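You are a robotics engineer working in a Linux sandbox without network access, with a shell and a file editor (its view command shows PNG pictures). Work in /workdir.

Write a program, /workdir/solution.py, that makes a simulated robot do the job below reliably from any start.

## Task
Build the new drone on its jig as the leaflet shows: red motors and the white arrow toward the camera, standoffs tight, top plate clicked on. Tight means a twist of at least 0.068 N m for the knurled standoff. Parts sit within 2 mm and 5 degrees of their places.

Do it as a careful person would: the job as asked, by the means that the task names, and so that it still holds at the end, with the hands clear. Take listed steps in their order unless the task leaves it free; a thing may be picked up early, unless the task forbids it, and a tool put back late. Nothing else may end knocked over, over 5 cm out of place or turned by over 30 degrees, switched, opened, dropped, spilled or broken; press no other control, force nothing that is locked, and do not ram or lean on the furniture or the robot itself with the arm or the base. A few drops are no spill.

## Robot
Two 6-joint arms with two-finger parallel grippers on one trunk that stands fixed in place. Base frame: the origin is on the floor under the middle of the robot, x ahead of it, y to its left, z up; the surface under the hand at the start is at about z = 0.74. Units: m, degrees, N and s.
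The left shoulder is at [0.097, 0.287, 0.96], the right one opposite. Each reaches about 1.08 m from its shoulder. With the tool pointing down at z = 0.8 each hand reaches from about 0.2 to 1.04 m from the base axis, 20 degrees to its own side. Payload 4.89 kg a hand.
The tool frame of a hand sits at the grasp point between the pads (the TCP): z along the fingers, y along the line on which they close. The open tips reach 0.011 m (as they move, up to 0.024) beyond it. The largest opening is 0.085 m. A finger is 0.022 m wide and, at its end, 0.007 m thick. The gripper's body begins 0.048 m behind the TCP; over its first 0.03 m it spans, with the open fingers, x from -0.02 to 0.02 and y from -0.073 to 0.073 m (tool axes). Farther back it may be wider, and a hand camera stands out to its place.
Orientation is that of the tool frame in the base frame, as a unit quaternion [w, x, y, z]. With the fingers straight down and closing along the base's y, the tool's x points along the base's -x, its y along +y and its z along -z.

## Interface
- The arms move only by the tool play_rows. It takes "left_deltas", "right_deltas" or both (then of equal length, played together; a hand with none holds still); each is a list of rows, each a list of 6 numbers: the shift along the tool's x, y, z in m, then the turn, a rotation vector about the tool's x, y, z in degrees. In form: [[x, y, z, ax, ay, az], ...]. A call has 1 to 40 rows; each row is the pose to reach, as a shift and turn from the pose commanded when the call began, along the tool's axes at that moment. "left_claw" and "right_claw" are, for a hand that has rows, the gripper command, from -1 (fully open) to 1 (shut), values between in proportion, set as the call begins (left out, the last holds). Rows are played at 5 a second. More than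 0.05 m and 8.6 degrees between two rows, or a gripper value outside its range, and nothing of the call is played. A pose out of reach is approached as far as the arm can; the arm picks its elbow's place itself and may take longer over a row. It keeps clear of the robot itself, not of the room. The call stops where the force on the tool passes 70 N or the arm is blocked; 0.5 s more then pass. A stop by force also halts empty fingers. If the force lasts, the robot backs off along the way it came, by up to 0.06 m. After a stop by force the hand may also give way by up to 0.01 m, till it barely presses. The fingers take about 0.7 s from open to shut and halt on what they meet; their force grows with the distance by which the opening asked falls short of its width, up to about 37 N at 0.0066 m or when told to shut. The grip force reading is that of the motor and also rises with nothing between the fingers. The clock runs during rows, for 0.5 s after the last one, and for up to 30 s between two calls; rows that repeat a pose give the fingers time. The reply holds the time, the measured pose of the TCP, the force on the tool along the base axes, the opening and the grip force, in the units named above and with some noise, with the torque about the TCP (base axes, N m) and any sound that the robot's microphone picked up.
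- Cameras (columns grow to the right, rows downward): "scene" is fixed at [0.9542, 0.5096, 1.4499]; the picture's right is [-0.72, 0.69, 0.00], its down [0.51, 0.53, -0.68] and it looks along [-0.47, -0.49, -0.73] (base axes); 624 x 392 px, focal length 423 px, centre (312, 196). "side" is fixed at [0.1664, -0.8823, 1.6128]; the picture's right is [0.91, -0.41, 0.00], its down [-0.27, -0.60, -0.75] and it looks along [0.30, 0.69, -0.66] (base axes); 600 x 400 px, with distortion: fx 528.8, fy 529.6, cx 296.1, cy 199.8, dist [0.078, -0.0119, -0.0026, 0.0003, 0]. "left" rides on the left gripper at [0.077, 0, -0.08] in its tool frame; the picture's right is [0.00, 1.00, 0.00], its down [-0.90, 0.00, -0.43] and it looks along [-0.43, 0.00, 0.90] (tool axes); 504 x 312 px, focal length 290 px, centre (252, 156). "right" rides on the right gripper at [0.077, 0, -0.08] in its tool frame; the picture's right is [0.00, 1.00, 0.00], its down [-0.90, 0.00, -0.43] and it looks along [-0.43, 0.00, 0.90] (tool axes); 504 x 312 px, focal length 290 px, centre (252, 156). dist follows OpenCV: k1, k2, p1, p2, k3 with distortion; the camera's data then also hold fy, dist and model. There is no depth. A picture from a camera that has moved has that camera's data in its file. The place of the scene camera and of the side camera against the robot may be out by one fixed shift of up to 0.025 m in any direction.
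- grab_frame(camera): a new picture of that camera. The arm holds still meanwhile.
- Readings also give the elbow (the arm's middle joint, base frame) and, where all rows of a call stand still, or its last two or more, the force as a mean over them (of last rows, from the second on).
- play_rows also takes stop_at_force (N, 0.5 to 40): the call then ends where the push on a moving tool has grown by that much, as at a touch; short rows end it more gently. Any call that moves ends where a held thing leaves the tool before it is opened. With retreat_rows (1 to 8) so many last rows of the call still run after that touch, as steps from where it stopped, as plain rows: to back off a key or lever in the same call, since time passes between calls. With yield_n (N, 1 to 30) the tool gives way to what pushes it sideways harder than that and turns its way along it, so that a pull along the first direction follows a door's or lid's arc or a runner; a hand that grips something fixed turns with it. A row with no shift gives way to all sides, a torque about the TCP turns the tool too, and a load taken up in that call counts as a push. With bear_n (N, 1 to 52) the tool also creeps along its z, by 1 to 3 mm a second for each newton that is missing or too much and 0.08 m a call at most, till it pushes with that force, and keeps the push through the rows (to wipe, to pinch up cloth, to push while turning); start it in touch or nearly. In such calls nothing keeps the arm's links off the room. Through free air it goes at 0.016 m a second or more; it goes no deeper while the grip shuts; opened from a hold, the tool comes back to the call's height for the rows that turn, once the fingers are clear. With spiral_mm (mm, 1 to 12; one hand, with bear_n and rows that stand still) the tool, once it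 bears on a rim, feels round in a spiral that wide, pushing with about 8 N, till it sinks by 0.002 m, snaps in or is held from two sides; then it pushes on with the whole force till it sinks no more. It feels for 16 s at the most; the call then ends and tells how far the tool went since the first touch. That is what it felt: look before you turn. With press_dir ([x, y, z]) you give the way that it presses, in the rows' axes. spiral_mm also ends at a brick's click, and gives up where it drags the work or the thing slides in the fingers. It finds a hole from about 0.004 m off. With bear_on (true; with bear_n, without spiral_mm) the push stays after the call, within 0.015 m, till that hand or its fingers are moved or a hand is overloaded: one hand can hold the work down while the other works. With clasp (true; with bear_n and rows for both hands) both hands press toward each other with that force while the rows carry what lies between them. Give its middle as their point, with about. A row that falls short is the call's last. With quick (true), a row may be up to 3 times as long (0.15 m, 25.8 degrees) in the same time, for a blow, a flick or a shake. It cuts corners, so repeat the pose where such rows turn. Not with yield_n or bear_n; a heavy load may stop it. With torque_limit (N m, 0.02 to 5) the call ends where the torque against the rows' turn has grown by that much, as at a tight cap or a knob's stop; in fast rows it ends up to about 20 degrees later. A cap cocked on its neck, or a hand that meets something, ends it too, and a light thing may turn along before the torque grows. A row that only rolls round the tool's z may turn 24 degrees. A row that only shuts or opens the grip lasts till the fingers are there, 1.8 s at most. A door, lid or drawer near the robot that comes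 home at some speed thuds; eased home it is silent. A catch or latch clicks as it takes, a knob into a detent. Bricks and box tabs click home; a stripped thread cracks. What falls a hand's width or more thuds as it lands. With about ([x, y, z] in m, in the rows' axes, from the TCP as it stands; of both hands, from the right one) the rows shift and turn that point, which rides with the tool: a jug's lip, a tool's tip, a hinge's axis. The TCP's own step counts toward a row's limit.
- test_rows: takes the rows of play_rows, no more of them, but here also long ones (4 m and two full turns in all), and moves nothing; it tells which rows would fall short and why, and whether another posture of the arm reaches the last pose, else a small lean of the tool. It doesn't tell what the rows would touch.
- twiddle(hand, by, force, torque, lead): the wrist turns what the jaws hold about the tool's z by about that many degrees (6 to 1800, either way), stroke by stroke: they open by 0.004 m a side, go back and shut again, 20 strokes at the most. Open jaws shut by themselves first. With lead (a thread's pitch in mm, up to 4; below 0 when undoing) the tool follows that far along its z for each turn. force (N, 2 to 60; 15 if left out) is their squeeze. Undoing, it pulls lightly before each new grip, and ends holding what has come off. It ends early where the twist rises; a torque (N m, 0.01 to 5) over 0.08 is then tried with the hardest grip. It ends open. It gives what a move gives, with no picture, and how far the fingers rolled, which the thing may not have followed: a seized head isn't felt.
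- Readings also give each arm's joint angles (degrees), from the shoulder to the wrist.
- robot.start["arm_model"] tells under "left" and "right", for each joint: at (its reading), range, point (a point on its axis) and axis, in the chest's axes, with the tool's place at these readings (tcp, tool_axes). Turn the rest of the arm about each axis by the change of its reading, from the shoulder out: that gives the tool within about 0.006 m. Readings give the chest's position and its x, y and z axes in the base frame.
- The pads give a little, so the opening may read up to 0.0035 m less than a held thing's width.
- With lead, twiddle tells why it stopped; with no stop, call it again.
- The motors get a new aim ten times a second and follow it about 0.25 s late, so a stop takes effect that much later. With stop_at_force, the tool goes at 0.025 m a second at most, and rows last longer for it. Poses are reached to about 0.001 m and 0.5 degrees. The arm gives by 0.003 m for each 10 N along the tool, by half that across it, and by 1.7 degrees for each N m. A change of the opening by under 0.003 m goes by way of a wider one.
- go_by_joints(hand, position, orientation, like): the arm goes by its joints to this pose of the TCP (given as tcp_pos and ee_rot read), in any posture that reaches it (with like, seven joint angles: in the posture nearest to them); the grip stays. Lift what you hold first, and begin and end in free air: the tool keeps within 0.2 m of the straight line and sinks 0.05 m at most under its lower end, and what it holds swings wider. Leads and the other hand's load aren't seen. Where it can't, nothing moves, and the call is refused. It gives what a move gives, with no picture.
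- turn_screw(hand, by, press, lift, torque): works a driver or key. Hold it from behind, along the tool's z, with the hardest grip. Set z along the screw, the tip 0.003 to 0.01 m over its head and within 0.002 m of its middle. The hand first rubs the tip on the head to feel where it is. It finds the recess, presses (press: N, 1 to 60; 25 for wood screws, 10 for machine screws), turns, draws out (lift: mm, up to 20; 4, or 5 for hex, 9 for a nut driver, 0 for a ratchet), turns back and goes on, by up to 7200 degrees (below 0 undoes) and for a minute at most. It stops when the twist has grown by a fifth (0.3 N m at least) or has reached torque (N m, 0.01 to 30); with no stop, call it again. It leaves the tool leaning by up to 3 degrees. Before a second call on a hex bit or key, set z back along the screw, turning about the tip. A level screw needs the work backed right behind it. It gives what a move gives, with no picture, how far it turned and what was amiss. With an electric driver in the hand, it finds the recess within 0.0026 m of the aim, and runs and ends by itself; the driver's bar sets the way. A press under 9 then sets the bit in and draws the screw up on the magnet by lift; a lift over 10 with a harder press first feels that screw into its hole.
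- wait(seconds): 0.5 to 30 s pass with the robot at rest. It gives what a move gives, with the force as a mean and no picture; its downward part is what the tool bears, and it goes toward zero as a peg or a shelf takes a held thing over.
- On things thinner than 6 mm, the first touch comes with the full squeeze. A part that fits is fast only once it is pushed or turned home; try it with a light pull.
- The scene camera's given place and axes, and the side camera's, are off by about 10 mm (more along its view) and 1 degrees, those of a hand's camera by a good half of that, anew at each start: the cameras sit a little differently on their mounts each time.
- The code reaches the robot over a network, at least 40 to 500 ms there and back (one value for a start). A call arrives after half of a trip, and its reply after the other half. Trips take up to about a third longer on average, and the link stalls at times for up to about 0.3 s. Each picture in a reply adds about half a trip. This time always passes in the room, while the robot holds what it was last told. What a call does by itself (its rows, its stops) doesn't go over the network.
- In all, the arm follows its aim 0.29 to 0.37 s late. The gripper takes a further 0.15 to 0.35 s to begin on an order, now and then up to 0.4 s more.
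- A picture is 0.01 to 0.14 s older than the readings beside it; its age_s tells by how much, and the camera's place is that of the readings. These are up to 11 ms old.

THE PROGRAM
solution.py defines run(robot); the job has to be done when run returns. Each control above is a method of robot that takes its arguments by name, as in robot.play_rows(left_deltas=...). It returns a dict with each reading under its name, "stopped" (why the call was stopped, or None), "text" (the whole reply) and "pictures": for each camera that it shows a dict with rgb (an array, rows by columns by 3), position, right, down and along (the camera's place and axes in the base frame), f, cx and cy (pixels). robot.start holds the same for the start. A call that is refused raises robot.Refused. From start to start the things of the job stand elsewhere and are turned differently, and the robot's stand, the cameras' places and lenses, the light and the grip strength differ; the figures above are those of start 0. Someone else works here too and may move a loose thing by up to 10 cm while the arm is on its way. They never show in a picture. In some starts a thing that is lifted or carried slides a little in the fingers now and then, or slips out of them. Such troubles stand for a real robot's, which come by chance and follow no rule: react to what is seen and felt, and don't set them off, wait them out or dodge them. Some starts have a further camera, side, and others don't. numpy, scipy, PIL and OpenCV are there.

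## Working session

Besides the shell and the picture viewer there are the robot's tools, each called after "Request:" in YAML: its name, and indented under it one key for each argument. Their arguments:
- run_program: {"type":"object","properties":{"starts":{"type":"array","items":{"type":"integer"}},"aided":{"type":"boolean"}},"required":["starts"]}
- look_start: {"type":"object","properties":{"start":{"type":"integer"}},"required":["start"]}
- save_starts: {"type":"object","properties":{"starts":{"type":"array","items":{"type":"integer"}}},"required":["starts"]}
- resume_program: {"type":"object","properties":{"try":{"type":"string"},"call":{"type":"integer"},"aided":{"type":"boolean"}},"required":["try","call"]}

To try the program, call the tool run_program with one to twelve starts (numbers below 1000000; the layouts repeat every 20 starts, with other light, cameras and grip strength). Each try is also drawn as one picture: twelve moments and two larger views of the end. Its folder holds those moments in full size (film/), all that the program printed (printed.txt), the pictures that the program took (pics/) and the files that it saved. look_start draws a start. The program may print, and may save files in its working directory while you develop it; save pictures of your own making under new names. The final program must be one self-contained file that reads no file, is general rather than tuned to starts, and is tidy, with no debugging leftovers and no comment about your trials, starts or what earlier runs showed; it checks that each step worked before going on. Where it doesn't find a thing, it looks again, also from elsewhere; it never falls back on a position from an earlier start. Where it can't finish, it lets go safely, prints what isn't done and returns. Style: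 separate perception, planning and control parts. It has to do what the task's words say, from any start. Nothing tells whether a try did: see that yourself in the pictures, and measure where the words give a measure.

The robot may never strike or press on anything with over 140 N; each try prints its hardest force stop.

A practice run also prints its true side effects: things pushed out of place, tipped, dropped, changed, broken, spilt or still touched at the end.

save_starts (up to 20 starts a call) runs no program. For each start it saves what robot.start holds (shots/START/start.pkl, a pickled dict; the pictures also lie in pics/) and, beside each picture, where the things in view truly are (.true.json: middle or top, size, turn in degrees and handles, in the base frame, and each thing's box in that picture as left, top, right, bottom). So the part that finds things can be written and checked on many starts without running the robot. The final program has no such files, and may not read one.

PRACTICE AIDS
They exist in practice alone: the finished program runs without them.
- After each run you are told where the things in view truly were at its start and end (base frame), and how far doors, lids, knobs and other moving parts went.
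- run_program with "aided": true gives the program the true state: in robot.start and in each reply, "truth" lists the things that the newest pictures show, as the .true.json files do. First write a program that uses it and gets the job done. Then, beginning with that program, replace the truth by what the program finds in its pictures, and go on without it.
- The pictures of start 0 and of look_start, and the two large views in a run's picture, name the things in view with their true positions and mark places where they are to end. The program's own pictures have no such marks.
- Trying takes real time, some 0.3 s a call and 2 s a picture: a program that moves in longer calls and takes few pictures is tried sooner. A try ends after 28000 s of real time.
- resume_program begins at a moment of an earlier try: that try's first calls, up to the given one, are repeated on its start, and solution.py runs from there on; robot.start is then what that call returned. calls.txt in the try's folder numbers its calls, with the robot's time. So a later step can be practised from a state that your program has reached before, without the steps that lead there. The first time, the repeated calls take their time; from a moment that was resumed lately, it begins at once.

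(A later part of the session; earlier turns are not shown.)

```bash
cd /workdir; cat src/a_geometry.py src/a_shapes.py
```

```text
"""Builds the drone on its jig, in the order that the leaflet shows.

The file has five parts: geometry and the shapes of the things, perception, planning,
control, and the job itself. Lengths are in millimetres and angles in degrees throughout;
only the Hand class and the pictures convert from and to the robot's metres.
"""
import copy
import functools
import itertools

import cv2
import numpy as np
from scipy.spatial.transform import Rotation

# ======================================================================================
# Geometry
# ======================================================================================
UP = np.array([0.0, 0.0, 1.0])


def unit(v):
    return v / np.maximum(np.linalg.norm(v, axis=-1, keepdims=True), 1e-9)


def dot(a, b):
    return (a * b).sum(-1)


def wrap(angle):
    return (angle + 180.0) % 360.0 - 180.0


def frame(place=(0, 0, 0), yaw=0.0, pitch=0.0, roll=0.0):
    pose = np.eye(4)
    pose[:3, :3] = Rotation.from_euler("ZYX", [yaw, pitch, roll], degrees=True).as_matrix()
    pose[:3, 3] = place
    return pose


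def screw(shift, turn):
    """The pose with this shift and this rotation vector."""
    pose = frame(shift)
    pose[:3, :3] = Rotation.from_rotvec(turn, degrees=True).as_matrix()
    return pose


def inverse(pose):
    return np.linalg.inv(pose)


def apply(pose, points):
    return np.asarray(points, float) @ pose[:3, :3].T + pose[:3, 3]


def shifted(pose, shift):
    return frame(shift) @ pose


def raised(pose, height):
    return shifted(pose, UP * height)


def turn_of(pose):
    return Rotation.from_matrix(pose[:3, :3]).as_rotvec(degrees=True)


def yaw_of(pose):
    return np.degrees(np.arctan2(pose[1, 0], pose[0, 0]))


def tilt_of(pose):
    return np.degrees(np.arccos(np.clip(pose[2, 2], -1, 1)))


def gap(a, b):
    """Distance and angle between two poses."""
    step = inverse(a) @ b
    return np.linalg.norm(step[:3, 3]), np.linalg.norm(turn_of(step))


def blend(a, b, share):
    step = inverse(a) @ b
    return a @ screw(step[:3, 3] * share, turn_of(step) * share)


def turned_about(pose, point, turn):
    """The pose turned by a rotation vector (base axes) about a point."""
    return frame(point) @ screw((0, 0, 0), turn) @ frame(-np.asarray(point, float)) @ pose


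class Block:
    """An upright prism with rounded corners, of which all shapes are made.

    edges names the edges that pictures show well: t the top rim, b the bottom rim, v the
    upright ones, c creases too (not only outlines). tone is the colour of its top.
    """

    def __init__(self, x, y, length, width, z0, z1, r=0.0, yaw=0.0, bevel=0.0, edges="tbv", tone=None):
        self.pose = frame((x, y, 0), yaw)
        self.half = np.array([length, width]) / 2
        self.z0, self.z1, self.r, self.bevel, self.edges, self.tone = z0, z1, r, bevel, edges, tone

    def local(self, points):
        return (points - self.pose[:3, 3]) @ self.pose[:3, :3]

    def flat_distance(self, xy):
        q = np.abs(xy) - (self.half - self.r)
        return np.linalg.norm(np.maximum(q, 0), axis=-1) + np.minimum(q.max(-1), 0) - self.r

    def distance(self, points):
        p = self.local(points)
        flat = self.flat_distance(p[..., :2])
        high = np.maximum(self.z0 - p[..., 2], p[..., 2] - self.z1)
        return np.hypot(np.maximum(flat, 0), np.maximum(high, 0)) + np.minimum(np.maximum(flat, high), 0)

    def hides(self, points, eye, margin):
        """Which of the lines from the points to the eye pass within the margin of the block."""
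        p, ray = self.local(points), self.local(eye) - self.local(points)
        ray = np.where(np.abs(ray) < 1e-6, 1e-6, ray)
        a = (np.r_[-self.half, self.z0] - margin - p) / ray
        b = (np.r_[self.half, self.z1] + margin - p) / ray
        enter, leave = np.maximum(np.minimum(a, b).max(1), 0), np.minimum(np.maximum(a, b).min(1), 1)
        hit = enter < leave
        if self.r > 0 and hit.any():
            along = enter[hit, None] + (leave - enter)[hit, None] * np.linspace(0, 1, 7)
            passing = p[hit, None, :2] + along[..., None] * ray[hit, None, :2]
            hit[hit] = self.flat_distance(passing).min(1) < margin
        return hit

    def outline(self, spacing):
        """Points on the outline at z = 0 and its outward normals there."""
        points, normals = [], []
        core = self.half - self.r
        for side in range(4):
            out = np.array([np.cos(side * np.pi / 2), np.sin(side * np.pi / 2), 0])
            along = np.cross(UP, out)
            depth, reach = core[side % 2], core[1 - side % 2]
            for share in spread(2 * reach, spacing):
                points.append(out * (depth + self.r) + along * reach * (2 * share - 1))
                normals.append(out)
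            for share in spread(self.r * np.pi / 2, min(spacing, self.r) if self.r > 0.9 else spacing):
                normals.append(out * np.cos(share * np.pi / 2) + along * np.sin(share * np.pi / 2))
                points.append(out * depth + along * reach + normals[-1] * self.r)
        return apply(self.pose, points), np.array(normals) @ self.pose[:3, :3].T

    def skin(self, spacing):
        """Points all over the surface."""
        xs, ys, zs = (np.linspace(low, high, int((high - low) / spacing) + 2)
                      for low, high in zip([*-self.half, self.z0], [*self.half, self.z1]))
        grid = np.array(list(itertools.product(xs, ys)))
        core = np.clip(grid, self.r - self.half, self.half - self.r)
        rim = (self.flat_distance(grid) > -1e-6)[:, None]
        grid = np.where(rim & (self.r > 0), core + unit(grid - core) * self.r, grid)
        layers = [np.c_[layer, np.full(len(layer), z)] for z in zs for layer in [grid if z in (zs[0], zs[-1]) else grid[rim[:, 0]]]]
        return apply(self.pose, np.vstack(layers))

    def edge_samples(self, spacing):
        """Rows of: core point, the two faces' normals, radius, crease flag, way to the twin rim."""
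        points, normals = self.outline(spacing)
        crease, thick = "c" in self.edges, self.z1 - self.z0
        rows = []
        for p, n in zip(points, normals):
            if "t" in self.edges:
                rows.append([*(p - n * self.bevel + UP * (self.z1 - self.bevel)), *UP, *n, self.bevel, crease, -thick])
            if "b" in self.edges:
                rows.append([*(p + UP * self.z0), *-UP, *n, 0, False, thick])
        if "v" in self.edges:
            for (sx, sy), share in itertools.product(CORNERS, spread(thick - self.bevel, spacing)):
                core = apply(self.pose, [*((self.half - self.r) * (sx, sy)), self.z0 + share * (thick - self.bevel)])
                rows.append([*core, *self.pose[:3, 0] * sx, *self.pose[:3, 1] * sy, self.r, crease and self.r < 1, 0])
        return np.array(rows, float).reshape(-1, 12)


CORNERS = [(1, 1), (-1, 1), (-1, -1), (1, -1)]


def spread(length, spacing):
    count = int(round(length / spacing + 0.013))
    return (np.arange(count) + 0.5) / max(count, 1)


def disc(x, y, diameter, z0, z1, **looks):
    return Block(x, y, diameter, diameter, z0, z1, r=diameter / 2, **looks)


def ring(x, y, diameter, z):
    """A round hole or mark in a level face."""
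    angles = np.linspace(0, 2 * np.pi, int(np.clip(diameter * 3.3, 10, 20)), endpoint=False)
    out = np.c_[np.cos(angles), np.sin(angles), 0 * angles]
    return mark_rows(np.array([x, y, z]) + out * diameter / 2, out)


def painted(corners, z, spacing=1.0):
    """A polygon drawn on a level face."""
    corners = np.c_[corners, np.full(len(corners), z)]
    points, normals = [], []
    for a, b in zip(corners, np.roll(corners, -1, 0)):
        for share in spread(np.linalg.norm(b - a), spacing):
            points.append(a + (b - a) * share)
            normals.append(unit(np.cross(b - a, UP)))
    return mark_rows(np.array(points), np.array(normals))


def mark_rows(points, normals):
    return np.array([[*p, *UP, *n, 0, 2, 0] for p, n in zip(points, normals)], float)


class Shape:
    """A rigid thing: blocks, and the holes and marks on them."""

    def __init__(self, name, blocks, marks=(), spacing=1.5, skin_spacing=4):
        self.name, self.blocks = name, blocks
        rows, owners = [], []
        for number, block in enumerate(blocks):
            own = block.edge_samples(spacing)
            on_edge = own[:, :3] + unit(own[:, 3:6] + own[:, 6:9]) * own[:, 9:10] + own[:, 6:9] * 0.7
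            for other in blocks:
                if other is not block and len(own):
                    keep = other.distance(on_edge + own[:, 3:6] * -0.2) > 0.1
                    own, on_edge = own[keep], on_edge[keep]
            rows.append(own)
            owners += [number] * len(own)
        for number, mark in enumerate(marks):
            rows.append(mark)
            owners += [len(blocks) + number] * len(mark)
        self.rows, self.owner = np.vstack(rows), np.array(owners)
        self.skin = np.vstack([block.skin(skin_spacing) for block in blocks])
        low, high = self.skin.min(0), self.skin.max(0)
        self.middle, self.radius = (low + high) / 2, np.linalg.norm(high - low) / 2
        self.bounds = Block(*self.middle[:2], *(high - low)[:2] + 1, low[2], high[2])

    def distance(self, points):
        return np.min([block.distance(points) for block in self.blocks], axis=0)

    def hides(self, points, eye, margin):
        hidden = self.bounds.hides(points, eye, margin)
        if hidden.any():
            hidden[hidden] = np.any([block.hides(points[hidden], eye, margin) for block in self.blocks], axis=0)
        return hidden

    def hides_own(self, points, owners, eye):
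        hidden = np.zeros(len(points), bool)
        for number, block in enumerate(self.blocks):
            hidden |= block.hides(points, eye, -0.05) & (owners != number)
        return hidden

    def edges_from(self, eye):
        """All edge samples as seen from an eye: points, tangents, outward normals, shown or not."""
        core, face_a, face_b, radius, kind = (self.rows[:, s] for s in (np.s_[:3], np.s_[3:6], np.s_[6:9], np.s_[9:10], 10))
        points = core
        for _ in range(2):
            sight = unit(eye - points)
            a, b = dot(face_a, sight), dot(face_b, sight)
            outline = (a > 0) != (b > 0)
            out = unit(np.where(outline[:, None], face_a * np.abs(b)[:, None] + face_b * np.abs(a)[:, None], face_a + face_b))
            points = core + out * radius
        shown = np.where(kind == 2, a > 0.3, outline | ((kind == 1) & (a > 0) & (b > 0)))
        out = np.where((outline & (kind != 2))[:, None], out, face_b)
        return points, np.cross(face_a, face_b), out, shown


class Thing:
    """A shape at a pose in the base frame."""

    def __init__(self, shape, pose):
        self.shape, self.pose = shape, pose

    @property
    def middle(self):
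        return apply(self.pose, self.shape.middle)

    def distance(self, points):
        return self.shape.distance(apply(inverse(self.pose), points))


def support_height(point, things, table):
    """The height of the level surface under a point."""
    tops = [thing.pose[2, 3] + block.z1 for thing in things for block in thing.shape.blocks
            if block.flat_distance(block.local(apply(inverse(thing.pose), point))[:2]) < 0]
    return max(tops, default=table)


# ======================================================================================
# Shapes. A part's z = 0 is its underside. The jig's x points from the camera to the tail.
# ======================================================================================
TABLE, LEAFLET_WIDTH = 740.0, 420.0
STUD, POST, MOTOR = 21.2, 10.0, 113.1
BOARD_TOP, SEAT, PLATE, BAR, CLAMP = 7.9, 23.4, 2.6, 4.0, 2.0


def jig_shape():
    blocks = [Block(0, 0, 207.3, 207.3, 0.2, BOARD_TOP, edges="tbvc"),
              Block(0, 0, 31.4, 31.4, BOARD_TOP, SEAT, edges="tbvc")]
    wall = dict(r=0.5, bevel=2.7, edges="t")
    for end, width in ((-1, 39.7), (1, 48.8)):
        blocks += [Block(end * 67.4, 0, 22.2, width, BOARD_TOP, SEAT, edges="tbvc"),
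                   Block(end * 76.2, 0, 4.6, width, SEAT, 30.3, **wall)]
        blocks += [Block(end * 68.6, side * (width - 4.6) / 2, 19.8, 4.6, SEAT, 30.3, **wall) for side in (-1, 1)]
    for yaw in (45, 135, -135, -45):
        turn = frame(yaw=yaw)
        blocks.append(Block(*apply(turn, (110.1, 0, 0))[:2], 19.6, 41.3, BOARD_TOP, SEAT + PLATE, yaw=yaw, edges="tbvc"))
        blocks += [Block(*apply(turn, (111.8, side * 18.3, 0))[:2], 13.8, 4.6, SEAT + PLATE, 31.7, yaw=yaw, **wall) for side in (-1, 1)]
    return Shape("jig", blocks, [ring(sx * 20, sy * 96, 6.8, 8.1) for sx, sy in CORNERS], spacing=3)


def bottom_shape():
    blocks = [Block(0, 0, 56.2, 56.2, 0, PLATE, r=4.5), Block(-36.2, 0, 72.4, 26.2, 0, PLATE, r=2.5),
              Block(36.2, 0, 72.4, 35.8, 0, PLATE, r=2.5), Block(-56.5, 0, 18.2, 21.8, PLATE, 24.4, r=2, bevel=2),
              Block(58.2, 0.5, 7.9, 15.2, PLATE, 17.5, r=1.5), Block(-69, 0, 8, 13, 7, 20, edges="")]
    blocks += [disc(sx * STUD, sy * STUD, 3.9, PLATE, 17.6, bevel=0.8, edges="tv") for sx, sy in CORNERS]
    blocks += [disc(sx * POST, sy * POST, 2.7, PLATE, 5.5, edges="") for sx, sy in CORNERS]
    return Shape("bottom plate", blocks)


def arm_shape(name):
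    blocks = [Block(60.5, 0, 105, 13, 0, BAR, r=1.8), disc(MOTOR, 0, 29, 0, BAR),
              disc(MOTOR, 0, 27.3, BAR, 24.6, bevel=1.6, edges="tv"), disc(MOTOR, 0, 4.9, 24.6, 38.5, bevel=0.5, edges="tv"),
              Block(74.4, 0, 11.1, 13, BAR, 6, edges="t")]
    return Shape(name, blocks, [ring(14.1, 0, 3.3, BAR), ring(30, 0, 4.4, BAR)])


def clamp_shape():
    blocks = [Block(0, 0, 56, 56, 0, CLAMP, r=4.3, edges="tc")]
    blocks += [disc(sx * POST, sy * POST, 5.1, CLAMP, 4.3) for sx, sy in CORNERS]
    blocks += [disc(sx * POST, sy * POST, 2.8, 4.3, 13.5, bevel=0.6, edges="tv") for sx, sy in CORNERS]
    return Shape("clamp plate", blocks, [ring(sx * STUD, sy * STUD, 4.7, CLAMP) for sx, sy in CORNERS])


def controller_shape():
    blocks = [Block(0, 0, 28, 28, 9.2, 10.6, r=2.6, edges="tc"), Block(0, 0, 28, 28, 0, 1.6, r=2.6, edges="b"),
              Block(0, 0, 26, 26, 1.6, 9.2, edges="")]
    arrow = [(-12.3, 0), (-1.85, -7.35), (-1.85, -2.65), (10.25, -2.65), (10.25, 2.65), (-1.85, 2.65), (-1.85, 7.35)]
    return Shape("flight controller", blocks, [painted(arrow, 10.6)] + [ring(sx * POST, sy * POST, 3.8, 10.6) for sx, sy in CORNERS])


def top_shape():
    blocks = [Block(0, 0, 56, 55.8, 7.2, 8.9, r=5.5), Block(0, 0, 86.2, 29.8, 7.2, 8.9, r=3.5),
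              Block(0, 0, 29.7, 22.9, 8.9, 23, r=2, bevel=2)]
    blocks += [disc(sx * STUD, sy * STUD, 15, 0.4, 7.2, edges="bv") for sx, sy in CORNERS]
    return Shape("top plate", blocks)


def tip_reach(width):
    """How far the finger tips reach beyond the TCP at this opening."""
    return np.sqrt(57.5 ** 2 - (width / 2 - 5.7) ** 2) - 33


@functools.cache
def finger_shape(width):
    tip, blocks = tip_reach(width), []
    for side in (-1, 1):
        blocks += [Block(0, side * (width / 2 + 3.75), 22, 7.5, tip - 38, tip, edges=""),
                   Block(0, side * (width / 2 + 10), 17, 7, tip - 38, tip - 5, edges=""),
                   Block(0, side * (width / 2 + 14), 39, 34, tip - 60, tip - 37, edges="")]
    return Shape("fingers", blocks)


NOMINAL_MOUNT = frame((77, 0, -80), pitch=-25.5) @ frame(yaw=90)
JIG, BOTTOM, CLAMP_PLATE, CONTROLLER, TOP = jig_shape(), bottom_shape(), clamp_shape(), controller_shape(), top_shape()
RED_ARM, BLUE_ARM = arm_shape("red motor arm"), arm_shape("blue motor arm")
STANDOFF = Shape("standoff", [disc(0, 0, 9.9, 0, 24, bevel=1.5)], spacing=1.0)
CAMERA_BOX = Shape("camera box", [Block(0, 0, 47.6, 47.6, 0, 20, edges="tbvc")], spacing=3)

# The holders that belong to the jig, in its frame.
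HOLDERS = [Shape("rack", [Block(-175, 60, 27.5, 143.5, 0, 5.7, edges="tbvc")]
                 + [disc(-175, y, 3.5, 5.7, 14, edges="tv") for y in (6, 42, 78, 114)], spacing=3),
           Shape("stand", [Block(-110, 245, 123.8, 47.6, 0, 3, edges="tbvc")]
                 + [Block(x, 245, 11.6, 47.6, 3, 11.8, edges="tvc") for x in (-160, -60)], spacing=3),
           Shape("block", [Block(-160, -245, 31.4, 31.4, 0, 11.8, edges="tbvc")], spacing=3)]

# The gripper's body with its camera, and the wrist, in the tool's frame.
WRIST = Shape("wrist", [Block(0, 0, 40, 146, -78, -48, edges=""), disc(0, 0, 90, -200, -78, edges=""), disc(0, 0, 124, -330, -200, edges=""),
                        Block(-30, 0, 64, 60, -150, -58, edges=""), Block(72, 0, 80, 90, -115, -62, edges="")], skin_spacing=14)
```

```bash
cd /workdir; cat src/b_fit.py src/b_parts.py
```

```text
# ======================================================================================
# Perception
# ======================================================================================
class View:
    """One picture of a hand's camera, with the pose of the tool when it was taken."""

    def __init__(self, picture, tool, mount, width):
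        self.rgb, self.tool, self.mount = picture["rgb"], tool, mount
        self.f, self.centre = picture["f"], np.array([picture["cx"], picture["cy"]]) - 0.5
        self.size = np.array(self.rgb.shape[1::-1])
        self.fingers = finger_shape(round(width))
        smooth = cv2.GaussianBlur(self.rgb.astype(np.float32), (0, 0), 0.6)
        self.slopes = [cv2.Scharr(smooth, cv2.CV_32F, *order) / 32 for order in ((1, 0), (0, 1))]

    @property
    def camera(self):
        return self.tool @ self.mount.pose

    @property
    def balanced(self):
        """The picture without the camera's colour cast."""
        return cv2.GaussianBlur(self.rgb.astype(np.float32), (0, 0), 0.6) * np.float32(self.mount.gains)

    def in_hand(self):
        """The same view in the tool's frame, for what the hand holds."""
        view = copy.copy(self)
        view.tool = np.eye(4)
        return view

    def project(self, points):
        p = apply(inverse(self.camera), points)
        return p[..., :2] / np.maximum(p[..., 2:], 1.0) * self.f + self.centre

    def rays(self, pixels):
        flat = (np.asarray(pixels, float) - self.centre) / self.f
        return np.concatenate([flat, np.ones_like(flat[..., :1])], -1) @ self.camera[:3, :3].T

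    def on_level(self, pixels, z):
        rays, eye = self.rays(pixels), self.camera[:3, 3]
        return eye + rays * ((z - eye[2]) / rays[..., 2:])

    def shows(self, points, others=(), border=3):
        """Which points lie in the picture, not behind the fingers or the other things."""
        pixels = self.project(points)
        free = ((pixels > border) & (pixels < self.size - 1 - border)).all(-1)
        for shape, pose, margin in [(self.fingers, self.tool, 0.8)] + [(t.shape, t.pose, 0.0) for t in others]:
            if free.any():
                back = inverse(pose)
                free[free] = ~shape.hides(apply(back, points[free]), apply(back, self.camera[:3, 3]), margin)
        return free

    def edge_maps(self):
        """For eight directions of the normal, how near each pixel is to such an edge (0 to 1)."""
        maps = []
        for angle in np.arange(8) * np.pi / 8:
            c, s = np.float32(np.cos(angle)), np.float32(np.sin(angle))
            across = np.linalg.norm(self.slopes[0] * c + self.slopes[1] * s, axis=2)
            along = np.linalg.norm(self.slopes[0] * s - self.slopes[1] * c, axis=2)
            strength = np.clip((across - 2 * along - 2) / 10, 0, 1)
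            maps.append(cv2.GaussianBlur(cv2.dilate(strength, np.ones((3, 3))), (0, 0), 1.2))
        return (np.array(maps) * 255).astype(np.uint8)

    def nearest_edges(self, pixels, normals, reach):
        """For each pixel, the offset along its normal of the best edge within reach, and its strength."""
        offsets = np.arange(-reach - 0.5, reach + 0.6, 0.5)
        grid = (pixels[:, None] + offsets[None, :, None] * normals[:, None]).astype(np.float32)
        gx, gy = (cv2.remap(s, grid, None, cv2.INTER_CUBIC) for s in self.slopes)
        nx, ny = normals[:, 0, None, None], normals[:, 1, None, None]
        across, along = np.linalg.norm(gx * nx + gy * ny, axis=2), np.linalg.norm(gx * ny - gy * nx, axis=2)
        middle = across[:, 1:-1]
        peak = (middle >= across[:, :-2]) & (middle > across[:, 2:]) & (middle > 1.5 * along[:, 1:-1])
        best = np.argmax(peak * np.sqrt(middle) * np.exp(-(offsets[1:-1] / reach) ** 2), axis=1)
        row = np.arange(len(best))
        before, at, after = (across[row, best + k] for k in range(3))
        fine = 0.25 * (after - before) / np.maximum(2 * at - before - after, 1e-6)
        return offsets[best + 1] + np.clip(fine, -0.25, 0.25), at * peak[row, best]


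class Mount:
    """Where a camera sits on its hand, and the gains that take its colour cast away."""

    def __init__(self):
        self.pose, self.gains = NOMINAL_MOUNT.copy(), np.ones(3)


def visible_edges(shape, pose, view, others=()):
    """The shape's edge samples that the view shows: indices, points, pixels, normals, trust."""
    eye = apply(inverse(pose), view.camera[:3, 3])
    points, tangents, out, shown = shape.edges_from(eye)
    outside = points + 0.15 * np.c_[out[:, :2], np.abs(out[:, 2])]
    shown[shown] = ~shape.hides_own(outside[shown], shape.owner[shown], eye)
    world = apply(pose, points)
    shown[shown] = view.shows(world[shown], others)
    index = np.flatnonzero(shown)
    world, pixels = world[index], view.project(world[index])

    def image_step(vectors):
        return view.project(world + vectors @ pose[:3, :3].T) - pixels

    along = unit(image_step(tangents[index] * 0.1))
    normals = np.c_[along[:, 1], -along[:, 0]]
    normals *= np.where(dot(normals, image_step(out[index] * 0.1)) < 0, -1, 1)[:, None]
    # The two rims of a thin plate blur into each other when they are a pixel or two apart.
    twin = np.abs(dot(image_step(shape.rows[index, 11:12] * UP), normals))
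    side_shows = dot(shape.rows[index, 6:9], eye - points[index]) > 0
    trust = np.where(side_shows & (twin > 0.6) & (twin < 3), 0.25, 1.0)
    return index, world, pixels, normals, trust


def edge_equations(shape, pose, view, reach, others=()):
    """Matches the shape's edges in one view: points, pixels per mm of each, offsets, weights."""
    index, world, pixels, normals, trust = visible_edges(shape, pose, view, others)
    if not len(index):
        return index, world, world, trust, trust
    offsets, strength = view.nearest_edges(pixels, normals, reach)
    camera = view.camera
    p = apply(inverse(camera), world)
    gain = np.c_[normals, -dot(normals, p[:, :2]) / p[:, 2]] * (view.f / p[:, 2:])
    return index, world, gain @ camera[:3, :3].T, offsets, trust * np.clip((strength - 2) / 8, 0, 1)


def pose_rows(world, gain, pivot):
    """How a shift, and a turn about the pivot, move each matched edge in the picture."""
    return np.c_[gain, np.radians(np.cross(world - pivot, gain))]


def robust(offsets, scale):
    return 1 / (1 + (offsets / scale) ** 2) ** 2


def fit_pose(shape, pose, views, reaches=(5, 4, 3, 2, 2, 2), others=(), firmness=None):
    """Moves the shape till its edges lie on those in the views.

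    firmness gives, for the shifts and turns along the base axes, how far (mm, degrees) the
    first pose may be out.
    """
    first = pose
    middle = shape.rows[:, :3].mean(0)
    prior = np.diag(1 / np.square(firmness if firmness is not None else [30, 30, 30, 30, 30, 30], dtype=float))
    for reach in reaches:
        pivot = apply(pose, middle)
        found = [edge_equations(shape, pose, view, reach, others) for view in views]
        world, gain, offsets, weights = (np.concatenate([f[k] for f in found]) for k in range(1, 5))
        rows = pose_rows(world, gain, pivot)
        drift = np.r_[pivot - apply(first, middle), turn_of(pose @ inverse(first))]
        step = np.zeros(6)
        for scale in (reach, reach / 2, reach / 3):
            weighted = rows.T * (weights * robust(offsets - rows @ step, scale))
            step = np.linalg.solve(weighted @ rows + prior + np.eye(6) * 0.02, weighted @ offsets - prior @ drift)
        pose = shifted(turned_about(pose, pivot, step[3:]), step[:3])
    return pose


class Kind:
    """How a sort of thing is told: a coloured patch on it, and the turn after which it looks the same."""

    def __init__(self, shape, count, colour, anchor, areas, period):
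        self.shape, self.count, self.colour, self.areas, self.period = shape, count, colour, areas, period
        self.anchor = np.array(anchor, float)

    def turns(self, leaning):
        leans = [(p, r) for p in range(-24, 25, 8) for r in range(-24, 25, 8) if 0 < np.hypot(p, r) < 28] if leaning else [(0, 0)]
        return Rotation.from_euler("ZYX", [(yaw, *lean) for yaw in range(0, self.period, 4) for lean in leans], degrees=True).as_matrix()


KINDS = {kind.shape: kind for kind in (
    Kind(CAMERA_BOX, 0, "orange", (0, 0, 17), (1500, 5000), 90),
    Kind(TOP, 1, "lime", (0, 0, 20), (300, 1500), 180),
    Kind(BOTTOM, 1, "lime", (-56.5, 0, 19), (200, 1300), 360),
    Kind(RED_ARM, 2, "red", (MOTOR, 0, 18), (250, 1500), 360),
    Kind(BLUE_ARM, 2, "blue", (MOTOR, 0, 18), (250, 1500), 360),
    Kind(CLAMP_PLATE, 1, "purple", (0, 0, 3), (1200, 4000), 90),
    Kind(CONTROLLER, 1, "white", (-0.5, 0, 10.6), (85, 260), 360),
    Kind(STANDOFF, 4, "brass", (0, 0, 12), (35, 450), 360))}


def anchors(kind, views, table):
    """Where the kind's coloured patches are, best first, by crossing the lines of sight of several views."""
    height = table + kind.anchor[2]
    sights = [(view, point, unit(point - view.camera[:3, 3])) for view in views
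              for point in spots(view, kind.colour, height, *kind.areas)]
    found = []
    for view, point, ray in sights:
        options = point + np.arange(-7, 40, 1.5)[:, None] * ray / ray[2]
        support = -0.004 * np.abs(options[:, 2] - height)
        for other in views:
            misses = [np.linalg.norm(np.cross(options - p, r), axis=1) for v, p, r in sights if v is other and v is not view]
            if misses:
                support += robust(np.min(misses, axis=0), 5)
        found.append((support.max(), options[support.argmax()]))
    kept = []
    for _, point in sorted(found, key=lambda entry: -entry[0]):
        if all(np.linalg.norm(point - other) > 7 for other in kept):
            kept.append(point)
    return kept


def best_views(point, views, count=3):
    """The views that show the point nearest and most centrally."""
    def rank(view):
        return np.linalg.norm(point - view.camera[:3, 3]) * (1 + np.abs(view.project(point) - view.centre).max() / 400)
    return sorted((view for view in views if view.shows(point[None], border=8)[0]), key=rank)[:count]


def likely_poses(kind, turns, anchor, views, table):
    """The best two of the poses that put the kind's patch at the anchor, by a quick look at the top edges."""
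    places = anchor - turns @ kind.anchor
    rims = kind.shape.rows[kind.shape.rows[:, 5] > 0.5]
    rims = rims[::max(1, len(rims) // 90)]
    points = (rims[:, :3] + rims[:, 6:9] * rims[:, 9:10]) @ turns.transpose(0, 2, 1) + places[:, None]
    tangents = np.cross(UP, rims[:, 6:9]) @ turns.transpose(0, 2, 1)
    total, seen = np.zeros(len(turns)), np.zeros(len(turns))
    for view in views:
        pixels = view.project(points)
        along = view.project(points + tangents) - pixels
        sector = np.round(np.arctan2(-along[..., 0], along[..., 1]) * 8 / np.pi).astype(int) % 8
        inside = ((pixels > 0) & (pixels < view.size - 1)).all(-1)
        column, row = np.moveaxis(np.round(np.where(inside[..., None], pixels, 0)).astype(int), -1, 0)
        total += (view.edge_maps[sector, row, column] * inside).sum(1) / 255
        seen += inside.sum(1)
    scores = total / (seen + 20) - 0.02 * np.maximum(table - 3 - points[..., 2].min(1), 0)
    poses = []
    for index in np.argsort(-scores)[:60]:
        pose = frame(places[index])
        pose[:3, :3] = turns[index]
        if scores[index] > 0.3 and len(poses) < 2 and all(gap(pose, other)[1] > 13 for other in poses):
            poses.append(pose)
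    return poses


def first_guesses(kind, anchor, views, table, fixed):
    """Poses worth trying for a patch: level ones first, then leaning or lying ones."""
    if kind.shape is STANDOFF:
        ground = np.r_[anchor[:2], support_height(anchor, fixed, table)]
        yield frame(ground)
        lying = [frame(ground + UP * 5, yaw, 90) @ frame(-kind.anchor) for yaw in range(0, 180, 15)]
        yield max(lying, key=lambda pose: agreement(STANDOFF, pose, views)[0])
    else:
        for leaning in (False, True):
            yield from likely_poses(kind, kind.turns(leaning), anchor, views, table)


def refine(shape, pose, views, reaches, others=()):
    """fit_pose for a part at rest. A standoff is too small to show a lean."""
    if shape is STANDOFF:
        return fit_pose(shape, pose, views, reaches, others, (9, 9, 0.1, 0.01, 0.01, 15 if tilt_of(pose) > 45 else 0.01))
    return fit_pose(shape, pose, views, reaches, others, (9, 9, 4, 5, 5, 9))


def brass_share(pose, views):
    """How much of a standoff's length at this pose has its colour."""
    axis = apply(pose, [(0, 0, z) for z in range(3, 22, 2)])
    shown = [(view, np.round(view.project(axis[view.shows(axis)])).astype(int)) for view in views]
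    return np.concatenate([colour_mask(view, "brass")[p[:, 1], p[:, 0]] for view, p in shown] + [[0]]).mean()


def rated(shape, pose, views, others):
    """The thing at this pose, with a score for how well the views bear it out."""
    thing = Thing(shape, pose)
    thing.score, count = agreement(shape, pose, views, others)
    thing.score *= min(1, count / 30, brass_share(pose, views) / 0.6 if shape is STANDOFF else 1)
    return thing


def thing_at(kind, anchor, views, table, fixed):
    """The thing of this kind that best explains an anchor, or None."""
    views, best = best_views(anchor, views), None
    for pose in first_guesses(kind, anchor, views, table, fixed) if views else ():
        thing = rated(kind.shape, refine(kind.shape, pose, views, (5, 3, 2, 2), fixed), views, fixed)
        if thing.score > 0.4:
            thing = rated(kind.shape, refine(kind.shape, thing.pose, views, (3, 2, 2), fixed), views, fixed)
        resting = -8 < apply(thing.pose, kind.shape.skin)[:, 2].min() - table < 32
        if resting and np.linalg.norm((apply(thing.pose, kind.anchor) - anchor) * (1, 1, 0.5)) < 16:
            best = thing if thing.score > (best.score if best else 0.45) else best
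        if best and best.score > 0.76:
            break
    return best


def find_things(kinds, views, table, fixed, known):
    """Things of these kinds other than the fixed and the known ones, the clearest first."""
    def unclaimed(point, things):
        return all(thing.distance(point) > 3 for thing in things)

    found, kept = [], []
    for kind in kinds:
        for anchor in anchors(kind, views, table):
            solid = [thing for thing in fixed if kind.shape is not STANDOFF or thing.shape.name == "leaflet"]
            if all(thing.distance(anchor) > 1 for thing in solid) and unclaimed(anchor, known + [t for t in found if t.score > 0.6]):
                found += filter(None, [thing_at(kind, anchor, views, table, fixed)])
    for thing in sorted(found, key=lambda t: -t.score + 0.3 * (t.shape is STANDOFF)):
        if unclaimed(apply(thing.pose, KINDS[thing.shape].anchor), kept):
            kept.append(thing)
    return kept
```

```bash
cd /workdir; cat src/b_jig.py src/b_scene.py src/c_kin.py src/c_plan.py
```

```text
def agreement(shape, pose, views, others=()):
    """The share of the shape's edges in sight that the pictures bear out, and how many are in sight."""
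    found = [edge_equations(shape, pose, view, 2, others) for view in views]
    offsets, weights = (np.concatenate([f[k] for f in found]) for k in (3, 4))
    return float(np.mean(np.minimum(weights * 4, 1) * robust(offsets, 1.4))) if len(offsets) else 0.0, len(offsets)


# For each colour: ranges of hue (degrees), each with the least saturation and brightness.
COLOURS = {"red": [(335, 14, 0.4, 30)], "blue": [(205, 260, 0.36, 20)], "lime": [(66, 100, 0.45, 50)],
           "brass": [(39, 68, 0.42, 50), (33, 39, 0.58, 60)], "orange": [(18, 38, 0.68, 60)]}


def round_kernel(size):
    return cv2.getStructuringElement(cv2.MORPH_ELLIPSE, (int(size) | 1,) * 2)


def colour_mask(view, colour):
    """The pixels of a colour. The purple spacers are joined into one patch; white is white on green."""
    picture, per_mm = view.balanced, view.f / (view.camera[2, 3] - TABLE)
    hsv = cv2.cvtColor(picture, cv2.COLOR_RGB2HSV)
    red, green, blue = cv2.split(picture)
    if colour == "purple":
        purple = np.minimum(red + 12, blue) - green
        dots = (purple - cv2.GaussianBlur(np.maximum(purple, 0), (0, 0), 4 * per_mm) > 6) & (purple > 9)
        dots &= green < cv2.GaussianBlur(green, (0, 0), 4 * per_mm) - 10
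        return cv2.dilate(dots.astype(np.uint8), round_kernel(24 * per_mm))
    if colour == "white":
        least = picture.min(2)
        bright = cv2.morphologyEx(least, cv2.MORPH_TOPHAT, round_kernel(15 * per_mm)) > 0.3 * least
        return (bright & (hsv[..., 1] < 0.2) & (cv2.GaussianBlur(green - red, (0, 0), 7 * per_mm) > 5)).astype(np.uint8)
    mask = np.any([((hsv[..., 0] - low) % 360 < (high - low) % 360) & (hsv[..., 1:] > least).all(-1)
                   for low, high, *least in COLOURS[colour]], axis=0).astype(np.uint8)
    if colour != "brass":
        mask = cv2.morphologyEx(mask, cv2.MORPH_CLOSE, round_kernel(7 * per_mm))
    mask = cv2.drawContours(mask, cv2.findContours(mask, cv2.RETR_EXTERNAL, cv2.CHAIN_APPROX_SIMPLE)[0], -1, 1, -1)
    return cv2.morphologyEx(mask, cv2.MORPH_OPEN, round_kernel(3 * per_mm))


def spots(view, colour, z, least, most):
    """The middles of the whole patches of a colour, taken to lie at height z, with an area (mm2) in the given range."""
    _, _, stats, middles = cv2.connectedComponentsWithStats(colour_mask(view, colour))
    points = view.on_level(middles[1:], z)
    depths = apply(inverse(view.camera), points)[:, 2]
    areas = stats[1:, cv2.CC_STAT_AREA] * (depths / view.f) ** 2
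    whole = ((stats[1:, :2] > 0) & (stats[1:, :2] + stats[1:, 2:4] < view.size)).all(1)
    return points[whole & (depths > 0) & (areas > least) & (areas < most)]


def find_jig(view):
    """The jig's pose from its green cradle and its two red ones, or None."""
    best, best_score = None, 0.4
    reds, greens = spots(view, "red", TABLE + 27, 250, 2000), spots(view, "lime", TABLE + 27, 250, 2000)
    for (left, right), green in itertools.product(itertools.permutations(reds, 2), greens):
        across = left - right
        pose = frame((left + right) / 2 * (1, 1, 0) + UP * TABLE, np.degrees(np.arctan2(-across[0], across[1])))
        pose = pose @ frame((79, 0, 0))
        if abs(np.linalg.norm(across) - 158) < 15 and np.linalg.norm(apply(pose, (-69, 0, 27)) - green) < 12:
            pose = fit_pose(JIG, pose, [view], (7, 5, 3, 2), firmness=(30, 30, 30, 1, 1, 10))
            score, _ = agreement(JIG, pose, [view])
            if score > best_score:
                best, best_score = frame(pose[:3, 3], yaw_of(pose)), score
    return best


def calibrate(jig, views):
    """Fits the jig's pose and the cameras' mounts together. Returns the jig's pose."""
    mounts = list({id(view.mount): view.mount for view in views}.values())
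    hints = [fit_pose(JIG, jig, [view], (14, 10, 7, 5, 3), firmness=(20, 20, 20, 1, 1, 2)) for view in views]
    slack = np.r_[100, 100, 100, 0.02, 0.02, 100, np.tile([10, 10, 10, 1, 1, 1], len(mounts))]
    for reach in (0, 3, 2, 2, 2):
        rows, offsets, weights = [], [], []
        for view, hint in zip(views, hints):
            seen = jig if reach else hint
            _, world, gain, offset, weight = edge_equations(JIG, seen, view, reach or 2)
            offset = offset + dot(gain, world - apply(jig @ inverse(seen), world))
            row, camera = np.zeros((len(world), len(slack))), view.camera
            own, first = -pose_rows(world, gain, camera[:3, 3]), 6 + 6 * mounts.index(view.mount)
            row[:, :6] = pose_rows(world, gain, jig[:3, 3])
            row[:, first:first + 6] = np.c_[own[:, :3] @ camera[:3, :3], own[:, 3:] @ camera[:3, :3]]
            rows, offsets, weights = rows + [row], offsets + [offset], weights + [weight]
        rows, offsets, weights = (np.concatenate(part) for part in (rows, offsets, weights))
        step = np.zeros(len(slack))
        for scale in (2, 1, 0.7) if reach else (30, 8, 4, 2, 1):
            weighted = rows.T * (weights * robust(offsets - rows @ step, scale))
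            step = np.linalg.solve(weighted @ rows + np.diag(slack ** -2), weighted @ offsets)
        jig = frame(jig[:3, 3] + step[:3], yaw_of(jig) + step[5])
        for mount, change in zip(mounts, step[6:].reshape(-1, 6)):
            mount.pose = mount.pose @ screw(change[:3], change[3:])
    return jig


def balance_colours(jig, views):
    """Sets the gains of the views' camera so that the jig's white block comes out grey."""
    points = apply(jig, [(x, y, SEAT) for x in range(-12, 13, 4) for y in range(-12, 13, 4)])
    pixels = [np.round(view.project(points[view.shows(points)])).astype(int) for view in views]
    colours = np.vstack([view.rgb[p[:, 1], p[:, 0]] for view, p in zip(views, pixels)]).astype(float)
    colours = colours[colours.max(1) < 250]
    if len(colours) > 20:
        white = np.median(colours, axis=0)
        views[0].mount.gains = white.mean() / white


def find_holders(jig, views):
    """Those of the jig's holders that the pictures show beside it."""
    return [Thing(shape, jig) for shape in HOLDERS if agreement(shape, jig, views)[0] > 0.2]


def find_slopes(views, table):
    """Leaflets and other tall printed things, as boards fitted to features seen in two pictures."""
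    sift, matcher, points = cv2.SIFT_create(contrastThreshold=0.02), cv2.BFMatcher(), [np.zeros((0, 3))]
    features = [(view, *sift.detectAndCompute(cv2.cvtColor(view.rgb, cv2.COLOR_RGB2GRAY), None)) for view in views]
    for (one, keys_one, looks_one), (two, keys_two, looks_two) in itertools.combinations(features, 2):
        start, base = one.camera[:3, 3], (two.camera - one.camera)[:3, 3]
        if min(len(keys_one), len(keys_two)) < 2 or not 50 < np.linalg.norm(base) < 280:
            continue
        pairs = [m for m, n in matcher.knnMatch(looks_one, looks_two, k=2) if m.distance < 0.75 * n.distance]
        a = unit(one.rays(np.reshape([keys_one[m.queryIdx].pt for m in pairs], (-1, 2))))
        b = unit(two.rays(np.reshape([keys_two[m.trainIdx].pt for m in pairs], (-1, 2))))
        normal = np.cross(a, b)
        depth = dot(np.cross(base, b), normal) / np.maximum(dot(normal, normal), 1e-9)
        sound = (np.abs(unit(normal) @ base) < 1.5) & (dot(normal, normal) > 0.02) & (depth > 100)
        points.append((start + a * depth[:, None])[sound])
    points = np.vstack(points)
    points = np.unique(points[(points[:, 2] > table + 45) & (points[:, 2] < table + 260)].round(), axis=0)
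    boards, chance = [], np.random.default_rng(0)
    while len(points) >= 25:
        trios = points[chance.integers(len(points), size=(1500, 3))]
        normals = unit(np.cross(trios[:, 1] - trios[:, 0], trios[:, 2] - trios[:, 0]))
        near = np.abs(normals @ points.T - dot(normals, trios[:, 0])[:, None]) < 2
        near &= (np.abs(np.abs(normals[:, 2]) - 0.5) < 0.12)[:, None]
        inside = near[near.sum(1).argmax()]
        if inside.sum() < 25:
            break
        boards.append(board_through(points[inside], table))
        points = points[boards[-1].distance(points) > 12]
    return boards


def board_through(points, table):
    """A leaning board that stands on the table and reaches well beyond the points on its face."""
    middle = points.mean(0)
    normal = np.linalg.svd(points - middle, full_matrices=False)[2][2]
    normal = normal * np.sign(normal[2])
    along = unit(np.cross(UP, normal))
    rise = np.cross(normal, along)
    pose = frame(middle - rise * (middle[2] - table) / rise[2])
    pose[:3, :3] = np.c_[along, rise, normal]
    low, high = np.percentile((points - middle) @ along, (1, 99))
    width = max(high - low + 120, 2 * LEAFLET_WIDTH - (high - low))
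    return Thing(Shape("leaflet", [Block((low + high) / 2, 150, width, 300, -40, 0, edges="")], skin_spacing=25), pose)


class Scene:
    """What stands where: the jig and its fixed company, the loose parts, and the parts built in."""

    def __init__(self, jig, views):
        self.jig, self.table = jig, jig[2, 3]
        self.fixed = [Thing(JIG, jig)] + find_holders(jig, views) + find_slopes(views, self.table)
        self.loose, self.built = [], []

    def things(self, *but):
        return [thing for thing in self.fixed + self.loose + self.built if thing not in but]

    def missing(self, shape):
        return KINDS[shape].count - sum(thing.shape is shape for thing in self.loose + self.built)

    def add_found(self, shapes, views):
        """Searches the views for things of these shapes, and keeps as many as are missing."""
        for thing in find_things([KINDS[shape] for shape in shapes], views, self.table, self.fixed, self.loose + self.built):
            if thing.shape is CAMERA_BOX:
                self.fixed.append(thing)
            elif self.missing(thing.shape) > 0:
                self.loose.append(thing)


# ======================================================================================
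# Planning
# ======================================================================================
DOWN = frame(pitch=180)


class Kinematics:
    """An arm's joints, from the model that the robot gives."""

    def __init__(self, model, readings, tool):
        chest, axes = np.array(readings["chest position"]), np.array(readings["chest axes"])
        used = np.linalg.norm(model["axis"], axis=1) > 0.5
        self.rest, self.limits = np.array(model["at"])[used], np.array(model["range"])[used]
        self.points = (np.array(model["point"])[used] @ axes + chest) * 1000
        self.axes = unit(np.array(model["axis"])[used] @ axes)
        self.tool = tool

    def forward(self, joints):
        """The tool's pose, and a point and the direction of each joint's axis."""
        chain, points, axes = np.eye(4), [], []
        for point, axis, change in zip(self.points, self.axes, np.radians(joints - self.rest)):
            points.append(apply(chain, point))
            axes.append(chain[:3, :3] @ axis)
            step = np.eye(4)
            step[:3, :3] = cv2.Rodrigues(axis * change)[0]
            step[:3, 3] = point - step[:3, :3] @ point
            chain = chain @ step
        return chain @ self.tool, np.array(points), np.array(axes)

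    def solve(self, pose, margin=0.0):
        """The joint angles that reach the pose in the arm's usual posture, or None."""
        def bearing(tool):
            return np.degrees(np.arctan2(*(tool[:2, 3] - self.points[0, :2])[::-1]))

        joints, swing = self.rest.copy(), wrap(bearing(pose) - bearing(self.tool))
        joints[0] += swing * self.axes[0, 2]
        joints[-1] += wrap(yaw_of(pose) - yaw_of(self.tool) - swing) * self.axes[-1, 2]
        for _ in range(25):
            tool, points, axes = self.forward(joints)
            error = np.r_[(pose - tool)[:3, 3] / 300, cv2.Rodrigues(pose[:3, :3] @ tool[:3, :3].T)[0].ravel()]
            if np.abs(error).max() < 1e-4:
                joints[-1] = wrap(joints[-1])
                inside = (joints > self.limits[:, 0] + margin) & (joints < self.limits[:, 1] - margin)
                return joints if inside.all() else None
            slopes = np.c_[np.cross(axes, tool[:3, 3] - points) / 300, axes].T
            step = np.linalg.solve(slopes.T @ slopes + 1e-5 * np.eye(6), slopes.T @ error)
            joints += np.degrees(step * min(1, 0.4 / np.abs(step).max()))
        return None

    def path(self, waypoints, step):
        """Rows along straight lines between the waypoints, within the limits of one row."""
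        poses = []
        for a, b in zip(waypoints, waypoints[1:]):
            if max(gap(a, b)) < 1e-3:
                continue
            start, end = self.solve(a, -3), self.solve(b, -3)
            if start is None or end is None:
                raise Trouble("a pose is out of the arm's reach")
            shares = np.linspace(0, 1, 13)
            turning = [a] + [self.forward(start + (end - start) * share)[0] for share in shares[1:-1]] + [b]
            turn = max(gap(p, q)[1] for p, q in zip(turning, turning[1:])) * 12
            count = int(max(1, np.ceil(gap(a, b)[0] / step), np.ceil(turn / 8.3)))
            for share in np.arange(1, count + 1) / count:
                pose = self.forward(start + (end - start) * share)[0] if share < 1 else b.copy()
                pose[:3, 3] = a[:3, 3] + (b - a)[:3, 3] * share
                poses.append(pose)
        return poses or list(waypoints[-1:])


def looking_at(point, distance, yaw, slant, mount=NOMINAL_MOUNT):
    """The tool pose whose camera sees the point from this distance, slant degrees off plumb."""
    tool = frame(yaw=yaw) @ frame(pitch=25.5 - slant) @ DOWN
    camera = tool @ mount
    return shifted(tool, np.asarray(point) - distance * camera[:3, 2] - camera[:3, 3])


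class Grip:
    """A way to hold a shape: where the finger tips are on it, the tool's yaw, and the width there."""

    def __init__(self, tips, yaw, width, cost=0.0):
        self.pose = frame(tips, yaw) @ DOWN @ frame((0, 0, -tip_reach(width)))
        self.width, self.cost = width, cost


ARM_GRIPS = [Grip((r, 0, 0.6), yaw, 13, cost + yaw / 60) for r, cost in ((54, 0), (64, 0.3), (76, 0.6), (85, 1)) for yaw in (0, 180)]
GRIPS = {BOTTOM: [Grip((-56.5, 0, 9.5), 180, 21.8), Grip((-56.5, 0, 9.5), 0, 21.8, 3)],
         RED_ARM: ARM_GRIPS, BLUE_ARM: ARM_GRIPS,
         CLAMP_PLATE: [Grip((0, 0, 0.2), yaw, 56) for yaw in range(0, 360, 90)],
         STANDOFF: [Grip((0, 0, 13.5), yaw, 9.9) for yaw in range(0, 360, 20)],
         CONTROLLER: [Grip((0, 0, 2.5), yaw, 28) for yaw in range(0, 360, 90)],
         TOP: [Grip((0, 0, 11), yaw, 22.9) for yaw in (0, 180)] + [Grip((0, 0, 11), yaw, 29.7, 0.5) for yaw in (90, 270)]}


def distance_between(one, two):
    """The least distance between two things; only roughly where it is more than 25."""
    far = np.linalg.norm(one.middle - two.middle) - one.shape.radius - two.shape.radius
    least = max(far, 25)
    for a, b in ((one, two), (two, one)) if far < 25 else ():
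        points = apply(inverse(b.pose) @ a.pose, a.shape.skin)
        points = points[b.shape.bounds.distance(points) < least]
        if len(points):
            least = min(least, b.shape.distance(points).min())
    return least


def hand_things(tool, opening):
    return [Thing(finger_shape(round(opening)), tool), Thing(WRIST, tool)]


def clearance(moving, things):
    return min(distance_between(a, b) for a in moving for b in things)


def lowest(things):
    return min(apply(thing.pose, thing.shape.skin)[:, 2].min() for thing in things)


def room(tool, opening, things):
    """How near the hand comes to the things on its way down to this pose. The wrist needs more than the fingers."""
    return min(min(clearance([fingers], things), clearance([wrist], things) - 8)
               for back in (0, 20, 45) for fingers, wrist in [hand_things(tool @ frame((0, 0, -back)), opening)])


def plan_route(arm, start, goal, opening, load, things, table, hub):
    """Waypoints from start to goal, as low as the things allow; load is a thing in the tool's frame, or None."""
    def at(pose, z):
        return raised(pose, max(0.0, z - pose[2, 3]))

    def spare(pose):
        moving = hand_things(pose, opening) + ([Thing(load.shape, pose @ load.pose)] if load else [])
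        return min(clearance(moving, things), lowest(moving) - table)

    base = min(start[2, 3], goal[2, 3])
    for by_hub, z in itertools.product((False, True), base + np.array([0, 20, 40, 70, 110, 170])):
        turning = [at(shifted(pose, np.r_[hub[:2] - pose[:2, 3], 0]), z) for pose in (start, goal)] if by_hub else []
        waypoints = [at(start, z)] + turning + [at(goal, z)]
        if all(arm.solve(pose, 2) is not None for pose in waypoints):
            needed = min(12, spare(waypoints[0]) - 1, spare(waypoints[-1]) - 1)
            if needed > 6 and all(spare(pose) > needed for pose in arm.path(waypoints, 15)):
                return waypoints + [goal]
    raise Trouble("there is no free way for the hand")
```

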